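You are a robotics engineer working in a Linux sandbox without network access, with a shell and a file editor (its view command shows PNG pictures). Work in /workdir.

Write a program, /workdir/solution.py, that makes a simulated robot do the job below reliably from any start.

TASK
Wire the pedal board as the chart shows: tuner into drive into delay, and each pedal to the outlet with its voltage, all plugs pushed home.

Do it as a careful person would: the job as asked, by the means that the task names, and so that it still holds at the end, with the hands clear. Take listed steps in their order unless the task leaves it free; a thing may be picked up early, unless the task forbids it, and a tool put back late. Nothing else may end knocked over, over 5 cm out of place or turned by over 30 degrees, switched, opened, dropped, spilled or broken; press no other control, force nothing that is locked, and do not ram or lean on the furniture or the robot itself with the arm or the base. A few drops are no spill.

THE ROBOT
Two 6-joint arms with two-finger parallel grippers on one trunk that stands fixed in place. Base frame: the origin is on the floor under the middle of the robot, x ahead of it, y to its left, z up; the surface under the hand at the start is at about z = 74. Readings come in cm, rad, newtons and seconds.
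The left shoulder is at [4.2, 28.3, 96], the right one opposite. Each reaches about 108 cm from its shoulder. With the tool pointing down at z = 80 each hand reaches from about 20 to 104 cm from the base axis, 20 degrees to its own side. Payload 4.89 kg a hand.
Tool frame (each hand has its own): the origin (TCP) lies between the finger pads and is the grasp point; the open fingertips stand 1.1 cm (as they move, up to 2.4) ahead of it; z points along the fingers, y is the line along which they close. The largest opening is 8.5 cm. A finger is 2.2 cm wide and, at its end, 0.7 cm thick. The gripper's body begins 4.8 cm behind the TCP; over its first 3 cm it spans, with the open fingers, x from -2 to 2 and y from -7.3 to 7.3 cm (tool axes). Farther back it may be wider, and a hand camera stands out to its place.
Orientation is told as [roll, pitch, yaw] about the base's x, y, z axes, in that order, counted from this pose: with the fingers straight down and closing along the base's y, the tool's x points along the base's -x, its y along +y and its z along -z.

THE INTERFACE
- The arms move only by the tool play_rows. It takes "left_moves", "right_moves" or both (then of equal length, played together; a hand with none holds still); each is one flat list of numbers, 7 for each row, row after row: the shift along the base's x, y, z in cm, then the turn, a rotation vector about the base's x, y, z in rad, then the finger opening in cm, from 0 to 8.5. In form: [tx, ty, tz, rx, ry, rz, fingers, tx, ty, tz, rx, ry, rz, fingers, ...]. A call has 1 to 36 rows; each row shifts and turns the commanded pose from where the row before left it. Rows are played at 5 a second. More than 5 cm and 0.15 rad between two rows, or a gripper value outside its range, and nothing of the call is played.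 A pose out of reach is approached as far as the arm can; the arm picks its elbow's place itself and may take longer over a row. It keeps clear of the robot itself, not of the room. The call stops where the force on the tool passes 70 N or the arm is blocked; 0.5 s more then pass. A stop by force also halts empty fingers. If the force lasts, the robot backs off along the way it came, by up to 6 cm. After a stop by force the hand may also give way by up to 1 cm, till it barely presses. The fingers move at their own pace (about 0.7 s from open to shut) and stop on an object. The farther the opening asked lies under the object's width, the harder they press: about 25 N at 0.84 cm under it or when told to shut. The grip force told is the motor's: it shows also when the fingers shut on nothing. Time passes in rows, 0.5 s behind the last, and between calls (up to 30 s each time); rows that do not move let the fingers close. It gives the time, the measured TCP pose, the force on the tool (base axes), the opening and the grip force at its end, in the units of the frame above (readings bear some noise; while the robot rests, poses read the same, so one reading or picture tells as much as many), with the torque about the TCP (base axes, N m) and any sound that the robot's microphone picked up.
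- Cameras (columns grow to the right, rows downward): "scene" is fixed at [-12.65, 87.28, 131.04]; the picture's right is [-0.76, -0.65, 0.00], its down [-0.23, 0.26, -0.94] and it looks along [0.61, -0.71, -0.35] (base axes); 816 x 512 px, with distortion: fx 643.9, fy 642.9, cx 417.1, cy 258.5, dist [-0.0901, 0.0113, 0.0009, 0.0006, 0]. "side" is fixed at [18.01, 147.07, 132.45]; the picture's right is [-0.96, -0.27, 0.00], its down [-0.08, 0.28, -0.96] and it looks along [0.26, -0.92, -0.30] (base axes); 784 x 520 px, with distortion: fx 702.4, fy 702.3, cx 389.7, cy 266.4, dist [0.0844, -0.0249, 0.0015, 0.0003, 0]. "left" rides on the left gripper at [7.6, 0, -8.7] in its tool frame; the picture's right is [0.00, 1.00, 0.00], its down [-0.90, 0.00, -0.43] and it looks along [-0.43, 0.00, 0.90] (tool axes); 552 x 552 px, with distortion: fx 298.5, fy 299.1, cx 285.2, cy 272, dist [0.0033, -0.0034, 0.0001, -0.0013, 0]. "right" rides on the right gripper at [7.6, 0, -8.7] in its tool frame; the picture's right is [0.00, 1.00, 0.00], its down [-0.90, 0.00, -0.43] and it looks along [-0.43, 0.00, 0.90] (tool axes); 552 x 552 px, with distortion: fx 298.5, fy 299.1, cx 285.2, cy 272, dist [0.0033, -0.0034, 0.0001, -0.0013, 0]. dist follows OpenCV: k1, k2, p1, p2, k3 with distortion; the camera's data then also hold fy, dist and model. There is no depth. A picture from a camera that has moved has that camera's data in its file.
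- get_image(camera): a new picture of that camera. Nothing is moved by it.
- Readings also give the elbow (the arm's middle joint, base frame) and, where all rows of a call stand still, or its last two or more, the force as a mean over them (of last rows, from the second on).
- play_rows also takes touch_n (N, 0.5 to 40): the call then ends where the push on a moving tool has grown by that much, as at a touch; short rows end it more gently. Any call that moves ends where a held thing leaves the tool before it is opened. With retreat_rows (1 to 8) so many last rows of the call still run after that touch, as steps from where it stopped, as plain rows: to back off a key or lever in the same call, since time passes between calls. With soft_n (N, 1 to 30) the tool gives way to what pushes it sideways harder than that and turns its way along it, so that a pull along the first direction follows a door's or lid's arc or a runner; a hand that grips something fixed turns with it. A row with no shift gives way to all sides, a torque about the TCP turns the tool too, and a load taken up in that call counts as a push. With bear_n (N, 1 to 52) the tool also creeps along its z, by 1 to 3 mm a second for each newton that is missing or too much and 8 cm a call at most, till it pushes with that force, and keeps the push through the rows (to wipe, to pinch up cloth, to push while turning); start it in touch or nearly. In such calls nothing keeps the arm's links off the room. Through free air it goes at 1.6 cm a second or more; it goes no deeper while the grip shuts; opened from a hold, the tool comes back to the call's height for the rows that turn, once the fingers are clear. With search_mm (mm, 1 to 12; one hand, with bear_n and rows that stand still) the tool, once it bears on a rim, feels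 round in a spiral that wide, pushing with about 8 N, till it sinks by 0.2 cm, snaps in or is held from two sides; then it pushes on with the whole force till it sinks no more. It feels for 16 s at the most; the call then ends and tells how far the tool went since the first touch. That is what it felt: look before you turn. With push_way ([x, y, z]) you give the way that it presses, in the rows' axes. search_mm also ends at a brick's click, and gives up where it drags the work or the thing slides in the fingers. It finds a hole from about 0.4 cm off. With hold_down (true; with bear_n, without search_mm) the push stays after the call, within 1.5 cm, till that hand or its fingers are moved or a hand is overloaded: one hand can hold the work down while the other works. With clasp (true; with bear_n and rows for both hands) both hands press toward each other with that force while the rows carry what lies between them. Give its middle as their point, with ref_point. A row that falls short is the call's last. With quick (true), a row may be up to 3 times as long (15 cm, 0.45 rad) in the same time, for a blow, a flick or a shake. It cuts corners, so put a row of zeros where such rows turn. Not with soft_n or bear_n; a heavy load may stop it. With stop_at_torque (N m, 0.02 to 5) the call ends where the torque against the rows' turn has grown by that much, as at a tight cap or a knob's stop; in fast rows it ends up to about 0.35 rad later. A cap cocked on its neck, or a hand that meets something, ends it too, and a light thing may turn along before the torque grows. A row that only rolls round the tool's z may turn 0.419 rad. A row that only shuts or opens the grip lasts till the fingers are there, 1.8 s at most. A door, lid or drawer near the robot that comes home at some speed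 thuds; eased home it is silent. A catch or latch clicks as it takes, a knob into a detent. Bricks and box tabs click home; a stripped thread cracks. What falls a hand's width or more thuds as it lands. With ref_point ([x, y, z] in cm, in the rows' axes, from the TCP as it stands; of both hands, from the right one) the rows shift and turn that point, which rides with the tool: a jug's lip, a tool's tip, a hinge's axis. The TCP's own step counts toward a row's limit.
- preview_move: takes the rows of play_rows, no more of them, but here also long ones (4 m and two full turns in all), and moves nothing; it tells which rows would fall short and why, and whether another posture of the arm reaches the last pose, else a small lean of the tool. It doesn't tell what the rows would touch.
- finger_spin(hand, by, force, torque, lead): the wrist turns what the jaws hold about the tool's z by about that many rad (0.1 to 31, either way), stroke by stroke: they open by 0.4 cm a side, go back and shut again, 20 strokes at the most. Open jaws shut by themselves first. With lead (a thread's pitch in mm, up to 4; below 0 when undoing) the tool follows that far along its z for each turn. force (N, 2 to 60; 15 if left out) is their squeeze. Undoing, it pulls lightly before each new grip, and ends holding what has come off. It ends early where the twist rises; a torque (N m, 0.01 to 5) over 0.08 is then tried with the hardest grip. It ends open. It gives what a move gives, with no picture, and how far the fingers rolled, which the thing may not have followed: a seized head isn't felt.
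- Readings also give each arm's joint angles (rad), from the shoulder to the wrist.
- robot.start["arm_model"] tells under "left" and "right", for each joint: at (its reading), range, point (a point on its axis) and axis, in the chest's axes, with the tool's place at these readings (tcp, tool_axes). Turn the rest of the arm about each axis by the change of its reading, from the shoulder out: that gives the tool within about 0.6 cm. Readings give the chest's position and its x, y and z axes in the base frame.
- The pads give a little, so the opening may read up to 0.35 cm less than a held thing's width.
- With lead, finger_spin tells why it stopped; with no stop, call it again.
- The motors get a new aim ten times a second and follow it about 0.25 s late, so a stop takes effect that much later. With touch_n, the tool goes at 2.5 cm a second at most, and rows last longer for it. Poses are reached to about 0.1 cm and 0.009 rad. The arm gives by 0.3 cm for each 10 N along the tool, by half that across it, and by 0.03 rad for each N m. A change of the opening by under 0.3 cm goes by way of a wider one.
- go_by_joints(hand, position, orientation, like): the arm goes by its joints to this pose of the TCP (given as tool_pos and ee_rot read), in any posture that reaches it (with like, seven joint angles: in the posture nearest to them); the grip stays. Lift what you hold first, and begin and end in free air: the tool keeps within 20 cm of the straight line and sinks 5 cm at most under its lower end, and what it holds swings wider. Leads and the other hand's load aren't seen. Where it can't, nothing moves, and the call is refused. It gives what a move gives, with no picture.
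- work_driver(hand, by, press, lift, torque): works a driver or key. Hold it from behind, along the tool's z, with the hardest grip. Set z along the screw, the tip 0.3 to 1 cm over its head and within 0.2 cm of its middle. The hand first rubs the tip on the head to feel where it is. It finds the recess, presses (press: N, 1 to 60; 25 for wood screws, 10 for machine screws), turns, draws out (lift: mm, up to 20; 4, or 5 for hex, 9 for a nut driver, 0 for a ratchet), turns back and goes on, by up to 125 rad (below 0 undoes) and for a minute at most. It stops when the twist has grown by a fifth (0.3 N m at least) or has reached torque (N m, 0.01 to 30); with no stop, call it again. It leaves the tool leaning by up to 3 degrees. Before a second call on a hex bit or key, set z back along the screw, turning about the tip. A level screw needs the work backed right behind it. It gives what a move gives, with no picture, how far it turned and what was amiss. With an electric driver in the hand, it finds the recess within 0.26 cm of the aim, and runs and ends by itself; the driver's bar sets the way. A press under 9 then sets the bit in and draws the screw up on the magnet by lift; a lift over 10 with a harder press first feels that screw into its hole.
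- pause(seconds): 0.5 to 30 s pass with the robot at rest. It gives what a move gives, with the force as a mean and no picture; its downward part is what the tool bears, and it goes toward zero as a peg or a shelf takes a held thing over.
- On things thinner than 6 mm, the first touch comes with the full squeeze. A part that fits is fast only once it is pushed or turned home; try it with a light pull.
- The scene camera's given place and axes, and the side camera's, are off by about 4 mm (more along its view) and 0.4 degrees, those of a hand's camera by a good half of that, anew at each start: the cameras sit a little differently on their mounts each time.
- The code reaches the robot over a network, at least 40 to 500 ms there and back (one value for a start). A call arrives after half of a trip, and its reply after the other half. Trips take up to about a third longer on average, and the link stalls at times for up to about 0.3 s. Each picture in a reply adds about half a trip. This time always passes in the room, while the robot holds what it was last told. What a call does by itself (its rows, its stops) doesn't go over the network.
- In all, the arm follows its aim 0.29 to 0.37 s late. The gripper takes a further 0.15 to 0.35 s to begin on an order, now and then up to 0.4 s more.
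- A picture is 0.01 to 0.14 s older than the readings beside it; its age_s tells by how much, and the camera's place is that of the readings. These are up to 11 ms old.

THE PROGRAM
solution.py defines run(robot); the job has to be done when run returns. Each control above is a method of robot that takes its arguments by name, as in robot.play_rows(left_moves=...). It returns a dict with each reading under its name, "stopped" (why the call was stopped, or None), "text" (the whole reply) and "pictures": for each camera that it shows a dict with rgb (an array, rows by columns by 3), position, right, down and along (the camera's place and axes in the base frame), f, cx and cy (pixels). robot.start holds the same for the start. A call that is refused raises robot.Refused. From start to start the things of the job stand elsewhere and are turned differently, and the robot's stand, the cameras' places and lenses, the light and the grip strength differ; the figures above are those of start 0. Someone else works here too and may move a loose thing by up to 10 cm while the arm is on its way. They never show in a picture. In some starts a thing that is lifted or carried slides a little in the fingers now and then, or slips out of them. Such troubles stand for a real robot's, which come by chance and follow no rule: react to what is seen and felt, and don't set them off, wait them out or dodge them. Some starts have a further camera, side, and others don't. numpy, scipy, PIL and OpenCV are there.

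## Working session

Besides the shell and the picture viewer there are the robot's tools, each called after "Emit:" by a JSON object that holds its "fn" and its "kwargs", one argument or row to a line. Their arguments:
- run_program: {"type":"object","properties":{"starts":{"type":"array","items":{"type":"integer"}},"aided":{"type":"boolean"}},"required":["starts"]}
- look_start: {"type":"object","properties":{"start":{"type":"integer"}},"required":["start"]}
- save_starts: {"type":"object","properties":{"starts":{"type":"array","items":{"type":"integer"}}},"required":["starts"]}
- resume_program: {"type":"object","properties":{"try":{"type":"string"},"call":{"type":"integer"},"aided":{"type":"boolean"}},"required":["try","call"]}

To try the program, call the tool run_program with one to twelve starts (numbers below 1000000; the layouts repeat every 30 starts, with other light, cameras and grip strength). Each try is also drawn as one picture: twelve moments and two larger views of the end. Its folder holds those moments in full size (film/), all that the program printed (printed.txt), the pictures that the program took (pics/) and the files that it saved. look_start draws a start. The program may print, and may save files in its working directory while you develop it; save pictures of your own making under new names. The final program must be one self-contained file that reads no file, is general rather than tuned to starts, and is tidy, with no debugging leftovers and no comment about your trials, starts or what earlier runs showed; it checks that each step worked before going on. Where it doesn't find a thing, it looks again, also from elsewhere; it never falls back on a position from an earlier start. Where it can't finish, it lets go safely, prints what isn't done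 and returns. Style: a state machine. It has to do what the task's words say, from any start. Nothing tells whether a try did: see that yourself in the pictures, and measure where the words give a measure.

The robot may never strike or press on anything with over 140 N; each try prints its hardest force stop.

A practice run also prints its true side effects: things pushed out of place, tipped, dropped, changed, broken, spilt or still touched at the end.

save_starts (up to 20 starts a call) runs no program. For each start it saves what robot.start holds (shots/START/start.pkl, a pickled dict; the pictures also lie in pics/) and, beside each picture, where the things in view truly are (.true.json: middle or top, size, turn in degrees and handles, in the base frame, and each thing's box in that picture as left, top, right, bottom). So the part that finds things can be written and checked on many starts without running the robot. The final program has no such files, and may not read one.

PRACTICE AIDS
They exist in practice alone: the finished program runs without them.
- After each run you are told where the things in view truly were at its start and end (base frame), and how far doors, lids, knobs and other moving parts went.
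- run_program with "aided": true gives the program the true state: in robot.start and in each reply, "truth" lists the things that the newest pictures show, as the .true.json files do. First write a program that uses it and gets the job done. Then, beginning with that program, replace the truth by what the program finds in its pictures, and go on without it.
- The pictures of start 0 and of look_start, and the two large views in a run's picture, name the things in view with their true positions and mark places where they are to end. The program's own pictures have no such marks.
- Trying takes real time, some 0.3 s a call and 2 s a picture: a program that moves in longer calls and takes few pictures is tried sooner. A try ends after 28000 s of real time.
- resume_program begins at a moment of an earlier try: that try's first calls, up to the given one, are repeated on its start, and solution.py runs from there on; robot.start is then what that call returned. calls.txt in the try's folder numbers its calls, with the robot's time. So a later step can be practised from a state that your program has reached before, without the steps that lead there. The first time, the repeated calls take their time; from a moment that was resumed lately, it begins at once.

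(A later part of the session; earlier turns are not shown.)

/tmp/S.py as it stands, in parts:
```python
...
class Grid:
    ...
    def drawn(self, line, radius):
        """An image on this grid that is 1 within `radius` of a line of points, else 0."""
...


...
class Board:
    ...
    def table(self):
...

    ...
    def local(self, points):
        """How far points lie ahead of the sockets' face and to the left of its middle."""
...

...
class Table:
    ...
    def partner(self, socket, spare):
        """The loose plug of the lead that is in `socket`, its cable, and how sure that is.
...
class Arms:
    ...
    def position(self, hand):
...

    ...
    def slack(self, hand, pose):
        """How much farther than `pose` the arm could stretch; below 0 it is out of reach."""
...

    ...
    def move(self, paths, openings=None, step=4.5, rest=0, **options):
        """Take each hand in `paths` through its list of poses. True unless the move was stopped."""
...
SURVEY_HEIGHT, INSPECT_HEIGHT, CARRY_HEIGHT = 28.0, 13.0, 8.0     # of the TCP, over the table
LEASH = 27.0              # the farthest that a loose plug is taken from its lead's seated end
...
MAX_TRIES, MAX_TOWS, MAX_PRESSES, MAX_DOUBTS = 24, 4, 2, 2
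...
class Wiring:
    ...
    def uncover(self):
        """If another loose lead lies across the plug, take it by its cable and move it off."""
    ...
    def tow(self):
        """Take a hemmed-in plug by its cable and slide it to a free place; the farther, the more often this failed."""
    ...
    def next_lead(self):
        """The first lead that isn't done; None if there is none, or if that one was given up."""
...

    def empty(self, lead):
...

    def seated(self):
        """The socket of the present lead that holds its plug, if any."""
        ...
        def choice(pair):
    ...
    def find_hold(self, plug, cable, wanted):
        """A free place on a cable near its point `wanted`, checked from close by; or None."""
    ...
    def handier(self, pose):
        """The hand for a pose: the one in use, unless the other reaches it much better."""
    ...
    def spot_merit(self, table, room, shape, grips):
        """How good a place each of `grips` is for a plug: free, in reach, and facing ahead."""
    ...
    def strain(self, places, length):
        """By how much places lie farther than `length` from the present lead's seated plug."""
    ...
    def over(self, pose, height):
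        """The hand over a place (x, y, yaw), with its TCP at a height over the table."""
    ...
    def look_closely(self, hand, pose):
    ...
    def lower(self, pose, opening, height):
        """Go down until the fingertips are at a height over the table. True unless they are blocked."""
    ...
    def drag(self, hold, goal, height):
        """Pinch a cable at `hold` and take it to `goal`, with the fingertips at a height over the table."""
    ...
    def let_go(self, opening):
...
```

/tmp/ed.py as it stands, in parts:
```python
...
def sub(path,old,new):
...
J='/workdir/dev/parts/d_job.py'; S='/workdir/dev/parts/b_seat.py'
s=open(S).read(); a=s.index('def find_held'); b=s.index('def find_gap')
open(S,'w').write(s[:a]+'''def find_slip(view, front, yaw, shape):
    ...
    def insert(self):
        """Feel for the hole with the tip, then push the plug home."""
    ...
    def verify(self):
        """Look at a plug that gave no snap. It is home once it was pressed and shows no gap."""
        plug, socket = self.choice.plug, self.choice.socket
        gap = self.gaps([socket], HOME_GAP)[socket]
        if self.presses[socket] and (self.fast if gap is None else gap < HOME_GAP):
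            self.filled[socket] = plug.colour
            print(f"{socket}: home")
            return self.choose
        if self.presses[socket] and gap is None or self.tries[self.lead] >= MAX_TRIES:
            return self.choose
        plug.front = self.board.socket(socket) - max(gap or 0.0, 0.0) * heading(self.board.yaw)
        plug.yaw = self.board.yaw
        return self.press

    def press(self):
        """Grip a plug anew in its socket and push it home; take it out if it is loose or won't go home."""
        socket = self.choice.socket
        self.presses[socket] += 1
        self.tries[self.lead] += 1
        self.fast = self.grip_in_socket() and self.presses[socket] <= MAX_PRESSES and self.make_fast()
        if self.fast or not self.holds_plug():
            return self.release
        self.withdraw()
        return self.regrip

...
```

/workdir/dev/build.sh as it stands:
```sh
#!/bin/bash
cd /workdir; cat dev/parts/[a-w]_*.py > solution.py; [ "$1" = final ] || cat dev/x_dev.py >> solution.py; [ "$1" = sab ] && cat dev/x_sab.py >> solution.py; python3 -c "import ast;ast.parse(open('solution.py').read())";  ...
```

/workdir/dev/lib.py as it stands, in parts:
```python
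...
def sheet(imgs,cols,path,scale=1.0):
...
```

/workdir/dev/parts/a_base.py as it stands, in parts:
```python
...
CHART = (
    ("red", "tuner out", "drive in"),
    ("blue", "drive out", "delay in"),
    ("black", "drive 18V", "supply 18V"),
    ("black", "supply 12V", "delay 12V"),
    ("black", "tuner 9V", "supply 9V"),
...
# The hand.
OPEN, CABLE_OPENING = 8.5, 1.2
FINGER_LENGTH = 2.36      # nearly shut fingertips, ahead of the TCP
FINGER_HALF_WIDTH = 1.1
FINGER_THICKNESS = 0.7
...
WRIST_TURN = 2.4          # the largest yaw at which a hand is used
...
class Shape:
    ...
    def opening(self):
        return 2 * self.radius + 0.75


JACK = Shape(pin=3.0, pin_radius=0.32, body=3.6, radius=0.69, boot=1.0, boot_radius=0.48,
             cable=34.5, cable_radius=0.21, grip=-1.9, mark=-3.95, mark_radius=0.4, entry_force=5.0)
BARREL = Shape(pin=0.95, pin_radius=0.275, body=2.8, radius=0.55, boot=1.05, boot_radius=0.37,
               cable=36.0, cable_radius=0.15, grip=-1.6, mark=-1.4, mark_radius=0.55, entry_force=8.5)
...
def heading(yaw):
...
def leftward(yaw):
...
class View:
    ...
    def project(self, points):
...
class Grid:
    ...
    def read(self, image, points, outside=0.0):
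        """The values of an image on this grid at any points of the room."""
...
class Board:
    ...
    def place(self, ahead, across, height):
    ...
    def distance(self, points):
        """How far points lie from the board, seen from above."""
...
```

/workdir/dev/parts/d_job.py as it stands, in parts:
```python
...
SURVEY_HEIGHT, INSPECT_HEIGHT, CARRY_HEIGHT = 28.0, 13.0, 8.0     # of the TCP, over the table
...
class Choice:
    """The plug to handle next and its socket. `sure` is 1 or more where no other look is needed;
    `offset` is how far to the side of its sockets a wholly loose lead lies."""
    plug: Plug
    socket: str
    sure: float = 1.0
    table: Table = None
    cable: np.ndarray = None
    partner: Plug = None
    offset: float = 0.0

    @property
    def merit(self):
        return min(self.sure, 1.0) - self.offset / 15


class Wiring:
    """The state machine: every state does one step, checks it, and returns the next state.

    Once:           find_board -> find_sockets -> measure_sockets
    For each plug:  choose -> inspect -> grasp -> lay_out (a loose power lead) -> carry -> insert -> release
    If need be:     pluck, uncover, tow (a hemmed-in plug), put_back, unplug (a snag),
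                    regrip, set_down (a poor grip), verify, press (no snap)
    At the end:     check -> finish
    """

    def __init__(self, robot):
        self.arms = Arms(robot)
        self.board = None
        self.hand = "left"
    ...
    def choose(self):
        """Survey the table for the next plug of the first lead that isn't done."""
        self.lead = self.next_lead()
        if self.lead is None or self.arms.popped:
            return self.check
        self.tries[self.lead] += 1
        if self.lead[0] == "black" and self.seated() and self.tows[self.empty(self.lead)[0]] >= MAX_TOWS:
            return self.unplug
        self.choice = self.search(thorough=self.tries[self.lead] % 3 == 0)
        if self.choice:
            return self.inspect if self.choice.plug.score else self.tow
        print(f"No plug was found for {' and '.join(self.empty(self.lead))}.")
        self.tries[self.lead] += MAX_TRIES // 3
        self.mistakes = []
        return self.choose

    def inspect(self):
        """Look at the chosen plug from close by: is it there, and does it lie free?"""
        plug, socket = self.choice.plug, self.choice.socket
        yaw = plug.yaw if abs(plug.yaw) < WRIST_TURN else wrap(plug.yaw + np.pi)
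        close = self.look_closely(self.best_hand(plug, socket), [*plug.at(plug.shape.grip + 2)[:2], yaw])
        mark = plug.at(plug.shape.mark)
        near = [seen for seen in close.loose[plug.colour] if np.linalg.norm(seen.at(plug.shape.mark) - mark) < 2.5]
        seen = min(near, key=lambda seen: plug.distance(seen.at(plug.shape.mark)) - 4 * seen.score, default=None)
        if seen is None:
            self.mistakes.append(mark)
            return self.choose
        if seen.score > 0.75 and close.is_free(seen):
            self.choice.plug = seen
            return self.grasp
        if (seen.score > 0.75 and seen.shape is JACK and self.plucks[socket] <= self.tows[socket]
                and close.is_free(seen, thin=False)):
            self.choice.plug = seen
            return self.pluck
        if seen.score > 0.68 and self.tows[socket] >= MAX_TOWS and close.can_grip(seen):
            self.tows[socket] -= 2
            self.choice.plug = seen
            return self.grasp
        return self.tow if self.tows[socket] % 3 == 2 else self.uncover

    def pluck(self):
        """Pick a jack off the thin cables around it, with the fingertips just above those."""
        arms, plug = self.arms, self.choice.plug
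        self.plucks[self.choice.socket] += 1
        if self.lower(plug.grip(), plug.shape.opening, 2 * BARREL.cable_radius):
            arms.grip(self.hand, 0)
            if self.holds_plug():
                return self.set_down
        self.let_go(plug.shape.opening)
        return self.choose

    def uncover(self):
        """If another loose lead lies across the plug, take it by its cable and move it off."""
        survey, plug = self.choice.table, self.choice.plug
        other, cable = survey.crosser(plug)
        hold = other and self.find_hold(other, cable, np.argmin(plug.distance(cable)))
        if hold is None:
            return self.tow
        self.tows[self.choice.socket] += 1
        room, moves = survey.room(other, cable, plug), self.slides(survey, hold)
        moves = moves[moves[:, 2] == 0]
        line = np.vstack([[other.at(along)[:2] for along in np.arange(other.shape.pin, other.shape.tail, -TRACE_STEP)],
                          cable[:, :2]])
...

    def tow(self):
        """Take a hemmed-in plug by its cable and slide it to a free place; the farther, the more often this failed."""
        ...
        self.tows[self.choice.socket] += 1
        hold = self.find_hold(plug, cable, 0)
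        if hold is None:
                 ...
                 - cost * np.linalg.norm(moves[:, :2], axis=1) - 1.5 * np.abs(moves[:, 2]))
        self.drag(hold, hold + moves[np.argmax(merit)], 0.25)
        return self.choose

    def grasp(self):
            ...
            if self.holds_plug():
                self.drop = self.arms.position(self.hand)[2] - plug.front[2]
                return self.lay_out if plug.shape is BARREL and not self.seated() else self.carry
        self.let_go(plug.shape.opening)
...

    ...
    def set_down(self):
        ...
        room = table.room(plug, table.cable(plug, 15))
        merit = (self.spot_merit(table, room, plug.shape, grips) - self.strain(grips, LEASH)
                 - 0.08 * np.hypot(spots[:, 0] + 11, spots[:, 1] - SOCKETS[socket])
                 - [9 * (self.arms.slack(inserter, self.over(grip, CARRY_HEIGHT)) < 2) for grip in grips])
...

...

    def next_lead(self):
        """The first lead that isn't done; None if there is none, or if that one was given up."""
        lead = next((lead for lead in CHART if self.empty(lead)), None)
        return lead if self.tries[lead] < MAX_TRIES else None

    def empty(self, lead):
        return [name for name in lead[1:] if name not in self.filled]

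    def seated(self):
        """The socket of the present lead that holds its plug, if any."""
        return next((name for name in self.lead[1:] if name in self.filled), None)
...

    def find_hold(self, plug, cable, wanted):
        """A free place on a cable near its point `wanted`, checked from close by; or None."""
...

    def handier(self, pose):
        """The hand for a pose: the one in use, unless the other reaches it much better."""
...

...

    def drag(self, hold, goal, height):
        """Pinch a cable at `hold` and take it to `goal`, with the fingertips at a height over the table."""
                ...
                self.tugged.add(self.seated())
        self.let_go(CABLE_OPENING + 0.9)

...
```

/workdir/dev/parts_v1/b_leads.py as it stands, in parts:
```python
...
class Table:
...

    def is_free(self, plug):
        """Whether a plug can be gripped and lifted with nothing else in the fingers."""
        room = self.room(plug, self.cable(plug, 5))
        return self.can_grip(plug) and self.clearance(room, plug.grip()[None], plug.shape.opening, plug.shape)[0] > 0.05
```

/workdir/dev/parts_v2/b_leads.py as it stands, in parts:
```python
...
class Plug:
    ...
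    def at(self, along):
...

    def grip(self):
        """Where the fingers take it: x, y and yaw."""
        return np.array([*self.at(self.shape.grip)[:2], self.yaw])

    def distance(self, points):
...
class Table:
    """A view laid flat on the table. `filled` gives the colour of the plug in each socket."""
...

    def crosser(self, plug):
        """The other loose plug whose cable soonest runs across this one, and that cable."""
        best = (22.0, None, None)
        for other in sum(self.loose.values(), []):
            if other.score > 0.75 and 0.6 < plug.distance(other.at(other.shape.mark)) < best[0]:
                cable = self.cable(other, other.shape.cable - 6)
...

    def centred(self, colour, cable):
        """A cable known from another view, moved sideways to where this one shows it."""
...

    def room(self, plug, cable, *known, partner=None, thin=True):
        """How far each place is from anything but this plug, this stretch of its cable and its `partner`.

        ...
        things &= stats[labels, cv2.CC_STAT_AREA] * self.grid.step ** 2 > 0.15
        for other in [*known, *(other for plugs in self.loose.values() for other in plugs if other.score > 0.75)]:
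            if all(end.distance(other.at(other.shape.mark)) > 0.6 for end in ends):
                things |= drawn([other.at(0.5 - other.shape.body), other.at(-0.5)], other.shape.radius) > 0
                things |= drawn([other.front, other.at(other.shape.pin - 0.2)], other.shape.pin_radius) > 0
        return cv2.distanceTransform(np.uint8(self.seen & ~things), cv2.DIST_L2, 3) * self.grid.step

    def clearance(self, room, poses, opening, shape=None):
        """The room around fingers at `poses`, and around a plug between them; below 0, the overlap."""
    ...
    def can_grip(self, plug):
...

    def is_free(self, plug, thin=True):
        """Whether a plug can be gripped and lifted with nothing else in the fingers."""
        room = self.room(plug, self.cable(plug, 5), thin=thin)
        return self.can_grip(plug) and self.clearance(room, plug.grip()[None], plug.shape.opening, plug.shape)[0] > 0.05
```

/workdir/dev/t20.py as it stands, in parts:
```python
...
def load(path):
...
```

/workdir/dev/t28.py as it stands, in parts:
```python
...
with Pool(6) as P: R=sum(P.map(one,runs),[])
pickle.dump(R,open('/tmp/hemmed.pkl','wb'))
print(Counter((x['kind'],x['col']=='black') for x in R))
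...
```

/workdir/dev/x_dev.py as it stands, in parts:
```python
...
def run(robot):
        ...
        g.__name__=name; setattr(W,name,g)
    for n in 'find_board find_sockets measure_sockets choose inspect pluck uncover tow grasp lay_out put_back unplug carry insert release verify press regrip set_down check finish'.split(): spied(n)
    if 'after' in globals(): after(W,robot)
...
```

View /workdir/dev/m1.png

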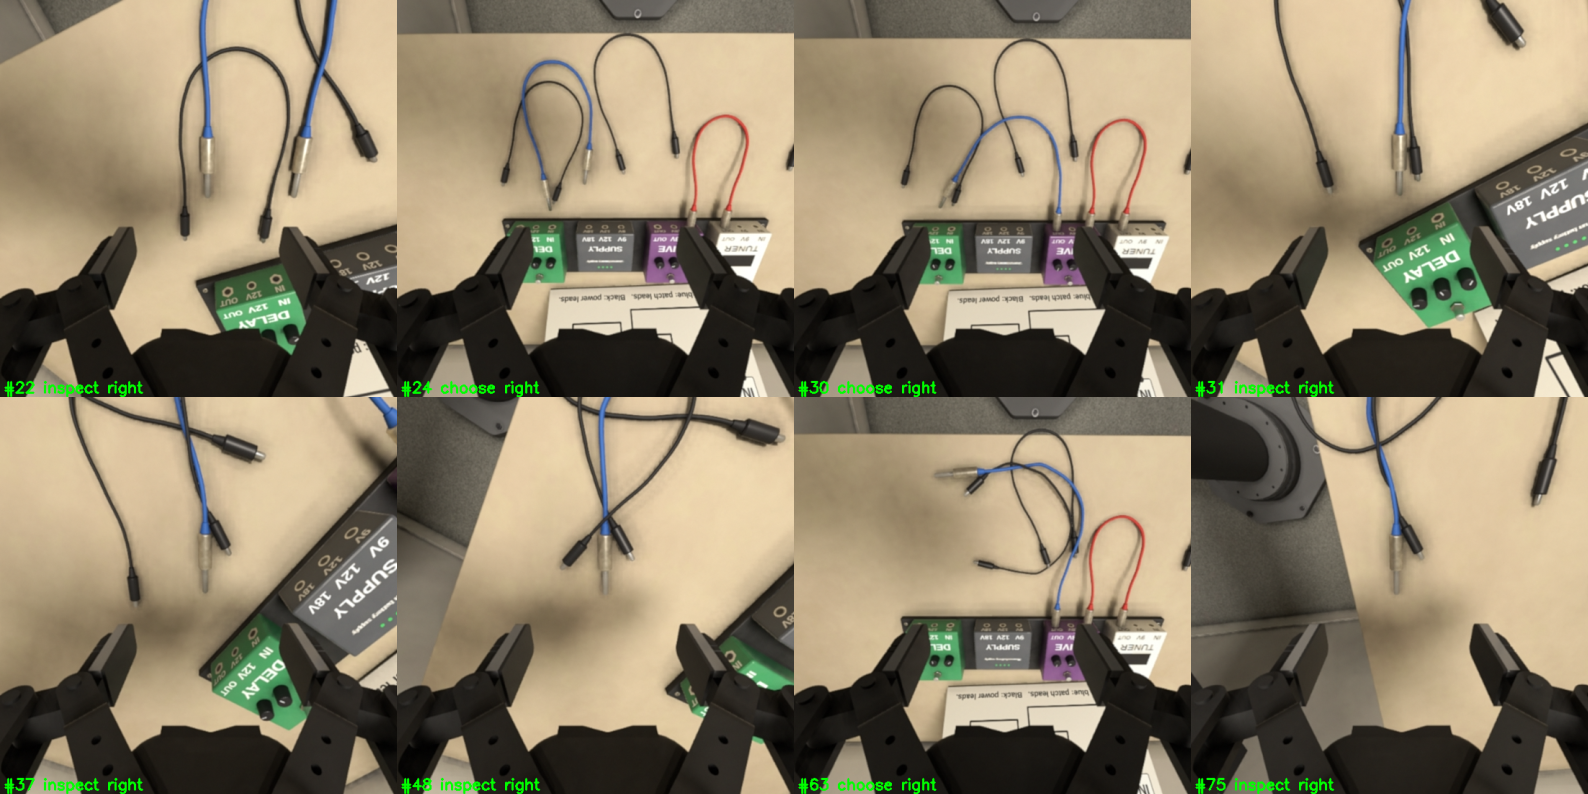

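```bash
cd /workdir && cp -r dev/parts dev/parts_v3 && cat > /tmp/e40.py <<'EOF'
exec(open('/tmp/ed.py').read().split("s=open(S)")[0])
B='/workdir/dev/parts/b_leads.py'; A='/workdir/dev/parts/a_base.py'
def cut(path,a,b,new=''):
    s=open(path).read(); i=s.index(a); j=s.index(b,i); open(path,'w').write(s[:i]+new+s[j:])
cut(J,'    def uncover(self):','    def tow(self):')
cut(B,'    def crosser(self, plug):','    def centred(')
sub(B,'def room(self, plug, cable, *known, partner=None, thin=True):','def room(self, plug, cable, partner=None, thin=True):')
sub(B,'''        for other in [*known, *(other for plugs in self.loose.values() for other in plugs if other.score > 0.75)]:
            if all(end.distance(other.at(other.shape.mark)) > 0.6 for end in ends):''',
'''        for other in sum(self.loose.values(), []):
            if other.score > 0.75 and all(end.distance(other.at(other.shape.mark)) > 0.6 for end in ends):''')
cut(B,'    def is_free(self, plug, thin=True):','plug.shape)[0] > 0.05','''    def is_free(self, plug):
        """Whether a plug can be gripped and lifted with nothing else in the fingers."""
        room = self.room(plug, self.cable(plug, 5))
        return self.can_grip(plug) and self.clearance(room, plug.grip()[None], plug.shape.opening, ''')
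s=open(B).read()
open(B,'w').write(s+'''
    def pinch(self, plug):
        """Where along a jack, on its body or pin, fingers that stay over the thin cables have room; or None."""
        shape, cable = plug.shape, self.cable(plug, 5)
        places = np.concatenate([np.arange(-2.5, 0.2, 0.2), np.arange(1.5, 2.6, 0.2)])
        high, low = (np.array([self.clearance(room, plug.grip(along)[None], shape.width(along) + PLAY)[0]
                               for along in places])
                     for room in (self.room(plug, cable, thin=False), self.room(plug, cable)))
        merit = np.minimum(high, 0.4) + 0.3 * np.clip(low, -0.5, 0.2) - 0.04 * np.abs(places - shape.grip)
        best = np.argmax(merit)
        return places[best] if high[best] > 0 and abs(plug.yaw) < WRIST_TURN else None
''')
sub(B,'''    def grip(self):
        """Where the fingers take it: x, y and yaw."""
        return np.array([*self.at(self.shape.grip)[:2], self.yaw])
''','''    def grip(self, along=None):
        """Where the fingers take it, as a rule or at a given place: x, y and yaw."""
        return np.array([*self.at(self.shape.grip if along is None else along)[:2], self.yaw])
''')
sub(A,'''        return 2 * self.radius + 0.75
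''','''        return 2 * self.radius + PLAY

    def width(self, along):
        """How thick it is between fingers that take it at this place."""
        return 2 * (self.pin_radius if along > FINGER_HALF_WIDTH else self.radius)
''')
sub(A,'''OPEN, CABLE_OPENING = 8.5, 1.2
''','''OPEN, CABLE_OPENING = 8.5, 1.2
PLAY = 0.75               # how much wider than a plug the fingers come down on it
''')
cut(J,'        if seen.score > 0.75 and close.is_free(seen):','    def tow(self):','''        if seen.score > 0.75 and close.is_free(seen):
            self.choice.plug = seen
            return self.grasp
        if seen.score > 0.68 and seen.shape is JACK and self.plucks[socket] <= self.tows[socket] + 1:
            self.choice.pinch = close.pinch(seen)
            if self.choice.pinch is not None:
                self.choice.plug = seen
                return self.pluck
        if seen.score > 0.68 and self.tows[socket] >= MAX_TOWS and close.can_grip(seen):
            self.tows[socket] -= 2
            self.choice.plug = seen
            return self.grasp
        return self.tow

    def pluck(self):
        """Pick a hemmed-in jack up where there is room, with the fingertips just above the thin cables."""
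        plug, along = self.choice.plug, self.choice.pinch
        self.plucks[self.choice.socket] += 1
        self.slip, width = plug.shape.grip - along, plug.shape.width(along)
        if self.lower(plug.grip(along), width + PLAY, 2 * BARREL.cable_radius):
            if abs(self.arms.grip(self.hand, 0) - width) < 0.2:
                return self.set_down
        self.let_go(width + PLAY)
        return self.choose

''')
sub(J,'''    `offset` is how far to the side of its sockets a wholly loose lead lies."""''','''    `offset` is how far to the side of its sockets a wholly loose lead lies; `pinch` is where
    along a hemmed-in plug the fingers have room."""''')
sub(J,'''    offset: float = 0.0
''','''    offset: float = 0.0
    pinch: float = None
''')
sub(J,'hold = self.find_hold(plug, cable, 0)','hold = self.find_hold(plug, cable)')
sub(J,'self.drag(hold, hold + moves[np.argmax(merit)], 0.25)','self.drag(hold, hold + moves[np.argmax(merit)])')
cut(J,'    def find_hold(','    def handier(','''    def find_hold(self, plug, cable):
        """A free place on a plug's cable, near the plug and checked from close by; or None."""
        survey = self.choice.table
        hold = survey.hold(plug.colour, cable[2:], survey.room(plug, cable))
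        if hold is None:
            return None
        lookout = [*(hold[:2] + 4 * heading(hold[2])[:2]), hold[2]]
        close = self.look_closely(self.handier(self.over(lookout, INSPECT_HEIGHT)), lookout)
        cable = close.centred(plug.colour, cable)
        return close.hold(plug.colour, cable[2:], close.room(plug, cable))

''')
cut(J,'    def drag(','        self.let_go(CABLE_OPENING + 0.9)','''    def drag(self, hold, goal):
        """Pinch a cable at `hold` and slide it along the table to `goal`."""
        if self.lower(hold, CABLE_OPENING, -0.15) and 0.12 < self.arms.grip(self.hand, 0) < 1.0:
            path = [self.over(pose, FINGER_LENGTH + 0.25) for pose in (hold, goal, goal)]
            if not self.arms.move({self.hand: path}, step=0.5, touch_n=6):
                self.tugged.add(self.seated())
''')
sub(J,'''                self.drop = self.arms.position(self.hand)[2] - plug.front[2]
''','''                self.slip, self.drop = 0.0, self.arms.position(self.hand)[2] - plug.front[2]
''')
sub(J,'''        merit = (self.spot_merit(table, room, plug.shape, grips) - self.strain(grips, LEASH)
''','''        landings = grips + self.slip * heading(self.board.yaw)
        merit = (self.spot_merit(table, room, plug.shape, landings) - self.strain(landings, LEASH)
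''')
sub(J,'''        if self.presses[socket] and gap is None or self.tries[self.lead] >= MAX_TRIES:''','''        if self.presses[socket] > (0 if gap is None else MAX_PRESSES):''')
sub(J,'''        self.presses[socket] += 1
        self.tries[self.lead] += 1
''','''        self.presses[socket] += 1
''')
cut(J,'    def next_lead(self):','    def empty(','''    def next_lead(self):
        """The first lead that isn't done, or None. One that keeps failing waits for those of other colours."""
        firsts = {}
        for lead in CHART:
            if self.empty(lead):
                firsts.setdefault(lead[0], lead)
        return min((lead for lead in firsts.values() if self.tries[lead] < MAX_TRIES),
                   key=lambda lead: self.tries[lead] > MAX_TRIES // 2, default=None)

''')
sub(J,'pluck, uncover, tow (a hemmed-in plug), put_back, unplug (a snag),','pluck, tow (a hemmed-in plug), put_back, unplug (a snag),')
sub(J,'"""Survey the table for the next plug of the first lead that isn\'t done."""','"""Survey the table for the next plug."""')
EOF
python3 /tmp/e40.py && sed -i 's/ uncover tow grasp/ tow grasp/' dev/x_dev.py && dev/build.sh && cat > dev/t29.py <<'EOF'
import sys; sys.path.insert(0,'/workdir/dev')
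from lib import *
from multiprocessing import Pool
R=[x for x in pickle.load(open('/tmp/hemmed.pkl','rb')) if x['col']!='black']
def one(x):
    cols={n:l[0] for l in CHART for n in l[1:]}
    T=Table(x['view'],x['board'],{n:cols[n] for n in x['filled']})
    c=[p for p in T.loose[x['col']] if np.linalg.norm(p.front[:2]-x['xy'])<2.5]
    im=cv2.resize(x['view'].rgb,None,fx=2,fy=2,interpolation=cv2.INTER_CUBIC); txt='none'
    if c:
        p=c[0]; a=T.pinch(p); txt=f"{p.score:.2f} {a if a is None else round(a,1)}"
        if a is not None:
            o=(p.shape.width(a)+PLAY)/2
            for s in(1,-1):
                P=np.array([p.at(a+da)+s*b*leftward(p.yaw) for da,b in((-1.1,o),(1.1,o),(1.1,o+.7),(-1.1,o+.7))])
                cv2.polylines(im,[np.int32(2*x['view'].project(P)+.5)],True,(0,220,0),1)
    im=im[150:610,400:740].copy(); cv2.putText(im,f"{x['run'][:3]}_{x['run'][9:]}#{x['k']} {txt}",(2,450),0,0.75,(0,120,0),2)
    return im,txt
with Pool(6) as P: O=P.map(one,R)
print(len(O),Counter(t.split()[-1] for _,t in O))
sheet([i for i,_ in O[:40]],10,'/workdir/dev/m1.png',0.55); sheet([i for i,_ in O[40:]] or [O[0][0]],10,'/workdir/dev/m2.png',0.55)
EOF
python3 dev/t29.py
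```

```text
1587 solution.py
61 Counter({'-1.9': 26, '-2.5': 6, '1.5': 5, '-0.1': 5, '-2.3': 3, '-0.3': 3, '-2.1': 2, '0.1': 2, '-0.5': 2, '-1.7': 1, '-0.7': 1, 'None': 1, '-1.5': 1, '-1.1': 1, '1.9': 1, '-0.9': 1})
```

View /workdir/dev/m1.png

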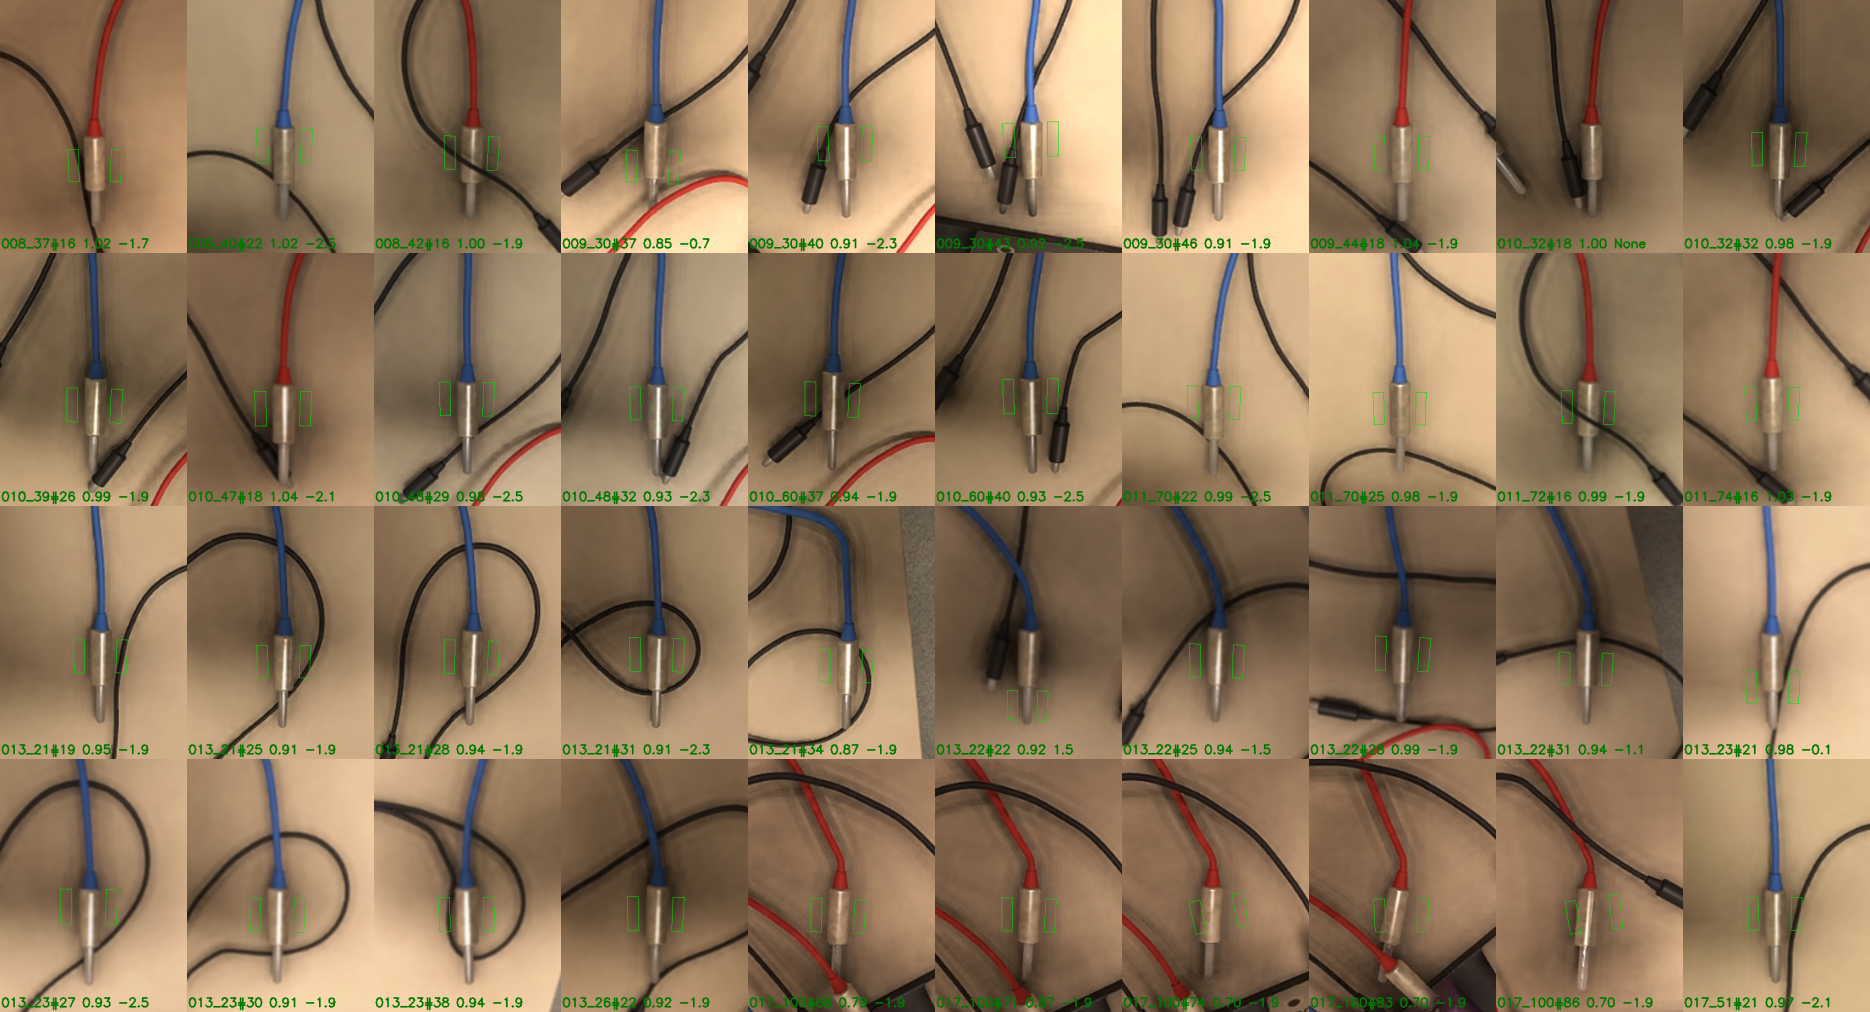

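```bash
cd /workdir && cat > /tmp/e41.py <<'EOF'
exec(open('/tmp/ed.py').read().split("s=open(S)")[0])
B='/workdir/dev/parts/b_leads.py'
sub(B,'''                things |= drawn([other.at(0.5 - other.shape.body), other.at(-0.5)], other.shape.radius) > 0
                things |= drawn([other.front, other.at(other.shape.pin - 0.2)], other.shape.pin_radius) > 0
''','''                things |= drawn([other.at(0.5 - other.shape.body), other.at(-0.5)], other.shape.radius) > 0
                things |= drawn([other.at(other.shape.tail), other.at(other.shape.pin - 0.2)],
                                other.shape.pin_radius) > 0
''')
sub(B,'merit = np.minimum(high, 0.4) + 0.3 * np.clip(low, -0.5, 0.2) - 0.04 * np.abs(places - shape.grip)','merit = np.minimum(high, 0.4) + 0.7 * np.clip(low, -0.3, 0.1) - 0.03 * np.abs(places - shape.grip)')
EOF
python3 /tmp/e41.py; sed -i 's/O\[:40\]\],10/O[:12]+O[16:20]+O[29:30]+O[38:]],10/' dev/t29.py; python3 dev/t29.py
```

```text
61 Counter({'-1.9': 17, '-2.5': 10, '1.5': 8, '-0.1': 6, 'None': 3, '-2.1': 3, '-0.3': 3, '-0.9': 2, '1.9': 2, '-0.5': 2, '2.3': 1, '-1.7': 1, '-1.3': 1, '2.5': 1, '0.1': 1})
```

View /workdir/dev/m1.png

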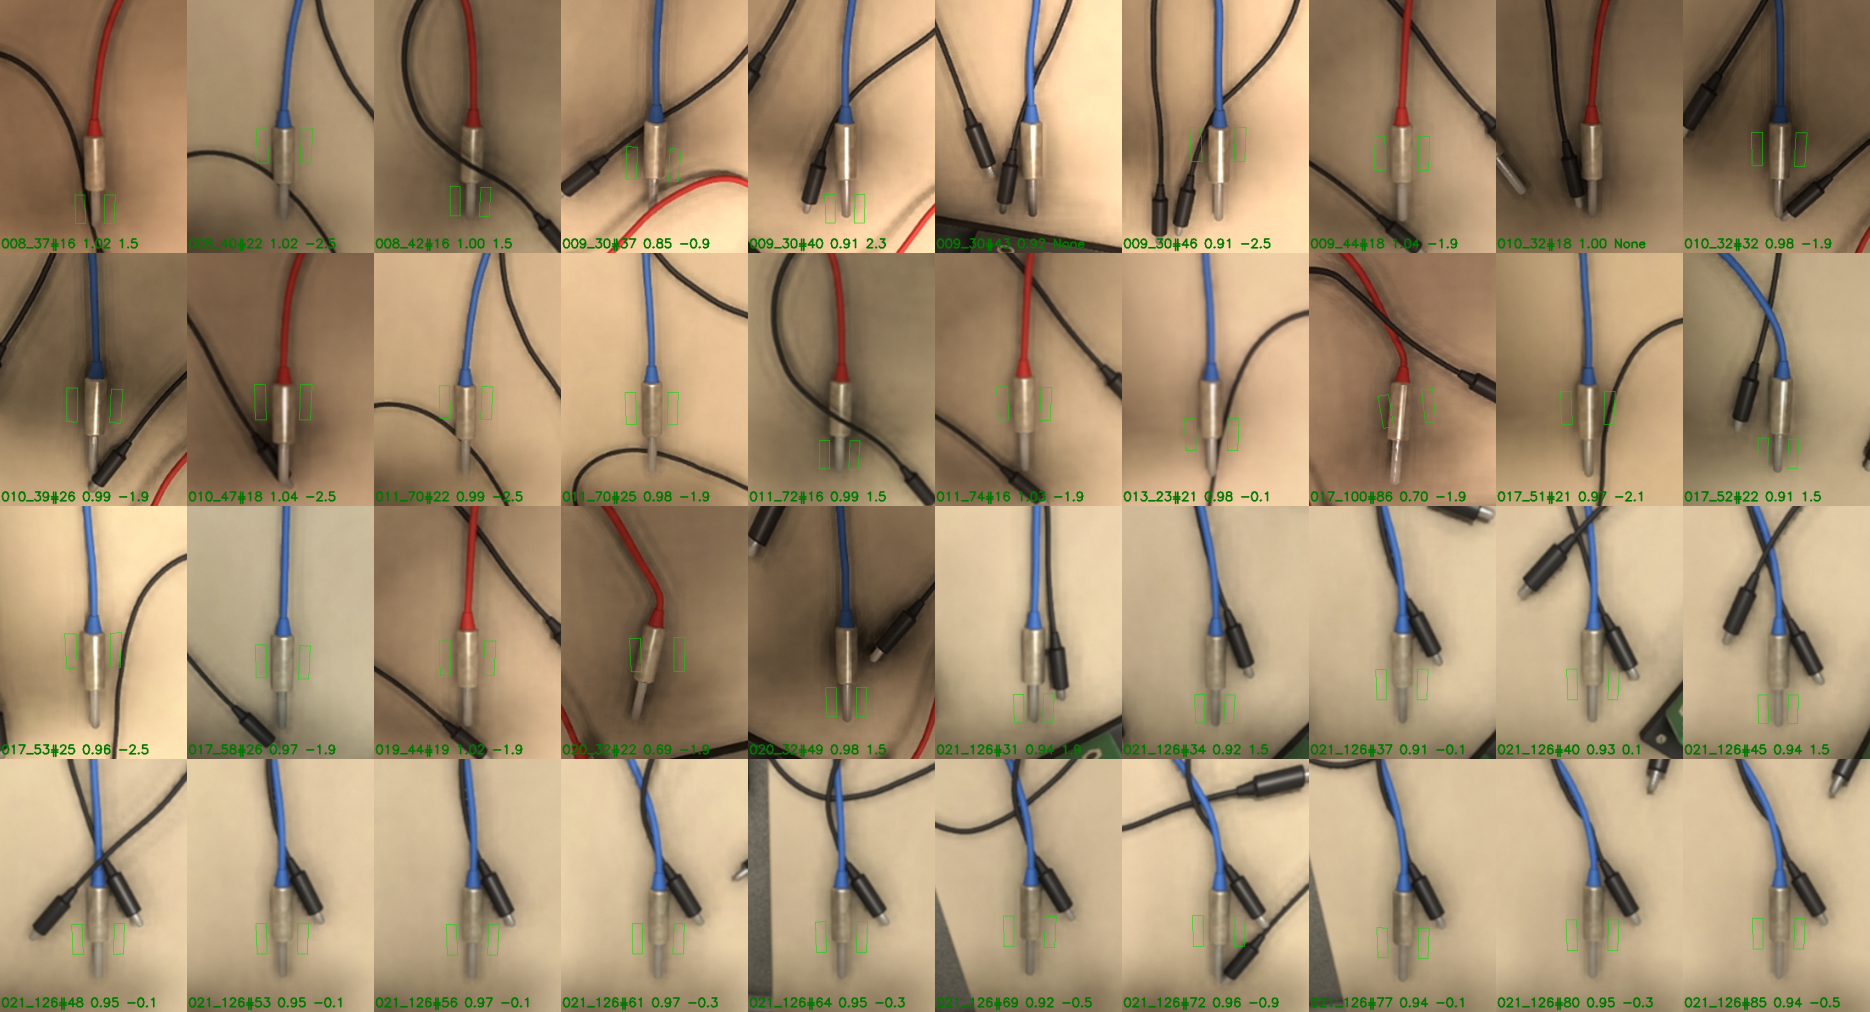

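```bash
cd /workdir && sed -i 's/if seen.score > 0.68 and seen.shape is JACK/if seen.score > 0.75 and seen.shape is JACK/' dev/parts/d_job.py && cp dev/x_sab.py dev/x_sab_faults.py && cat > dev/x_sab.py <<'EOF'
def sabotage(W,robot):
    rng=np.random.default_rng(int(abs(robot.start['right_tool_pos'][0])*100))
    names=[n for l in CHART for n in l[1:]]
    plan={n:rng.random()<(0.8 if i<4 else 0.5) for i,n in enumerate(names)}; A=W.arms; con=W.convey
    def convey(path):
        s=W.choice.socket
        if robot.state=='carry' and plan.get(s):
            plan[s]=False; me=W.choice.plug
            c=[p for p in W.choice.table.loose['black'] if p.score>0.8 and 2<np.linalg.norm(p.front-me.front)<22 and abs(p.yaw)<1.5]
            opts=[]
            for p in c:
                for _ in range(6):
                    g=np.array([*(p.at(rng.uniform(-6,-0.5))+rng.choice([-1,1])*rng.uniform(0.3,1.6)*leftward(p.yaw))[:2],p.yaw+rng.normal(0,0.2)])
                    if W.board.local(g)[0]<-6.5 and W.strain(g[None],LEASH)[0]==0 and A.slack(W.hand,W.over(g,CARRY_HEIGHT))>1 and (W.seated() or not W.choice.partner or np.linalg.norm(W.choice.partner.front[:2]-g[:2])<30): opts.append(g)
            if opts:
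                g=opts[rng.integers(len(opts))]; robot.out.write(f'## SAB drop {s} {np.round(g,1)}\n')
                con([path[0],W.over(g,CARRY_HEIGHT),W.over(g,FINGER_LENGTH+rng.uniform(1.3,4))]); A.grip(W.hand,2.4)
                A.move({W.hand:[W.over(g,CARRY_HEIGHT)]}); A.grip(W.hand,0); return False
        return con(path)
    W.convey=convey
EOF
dev/build.sh sab
```

```text
1608 solution.py
```

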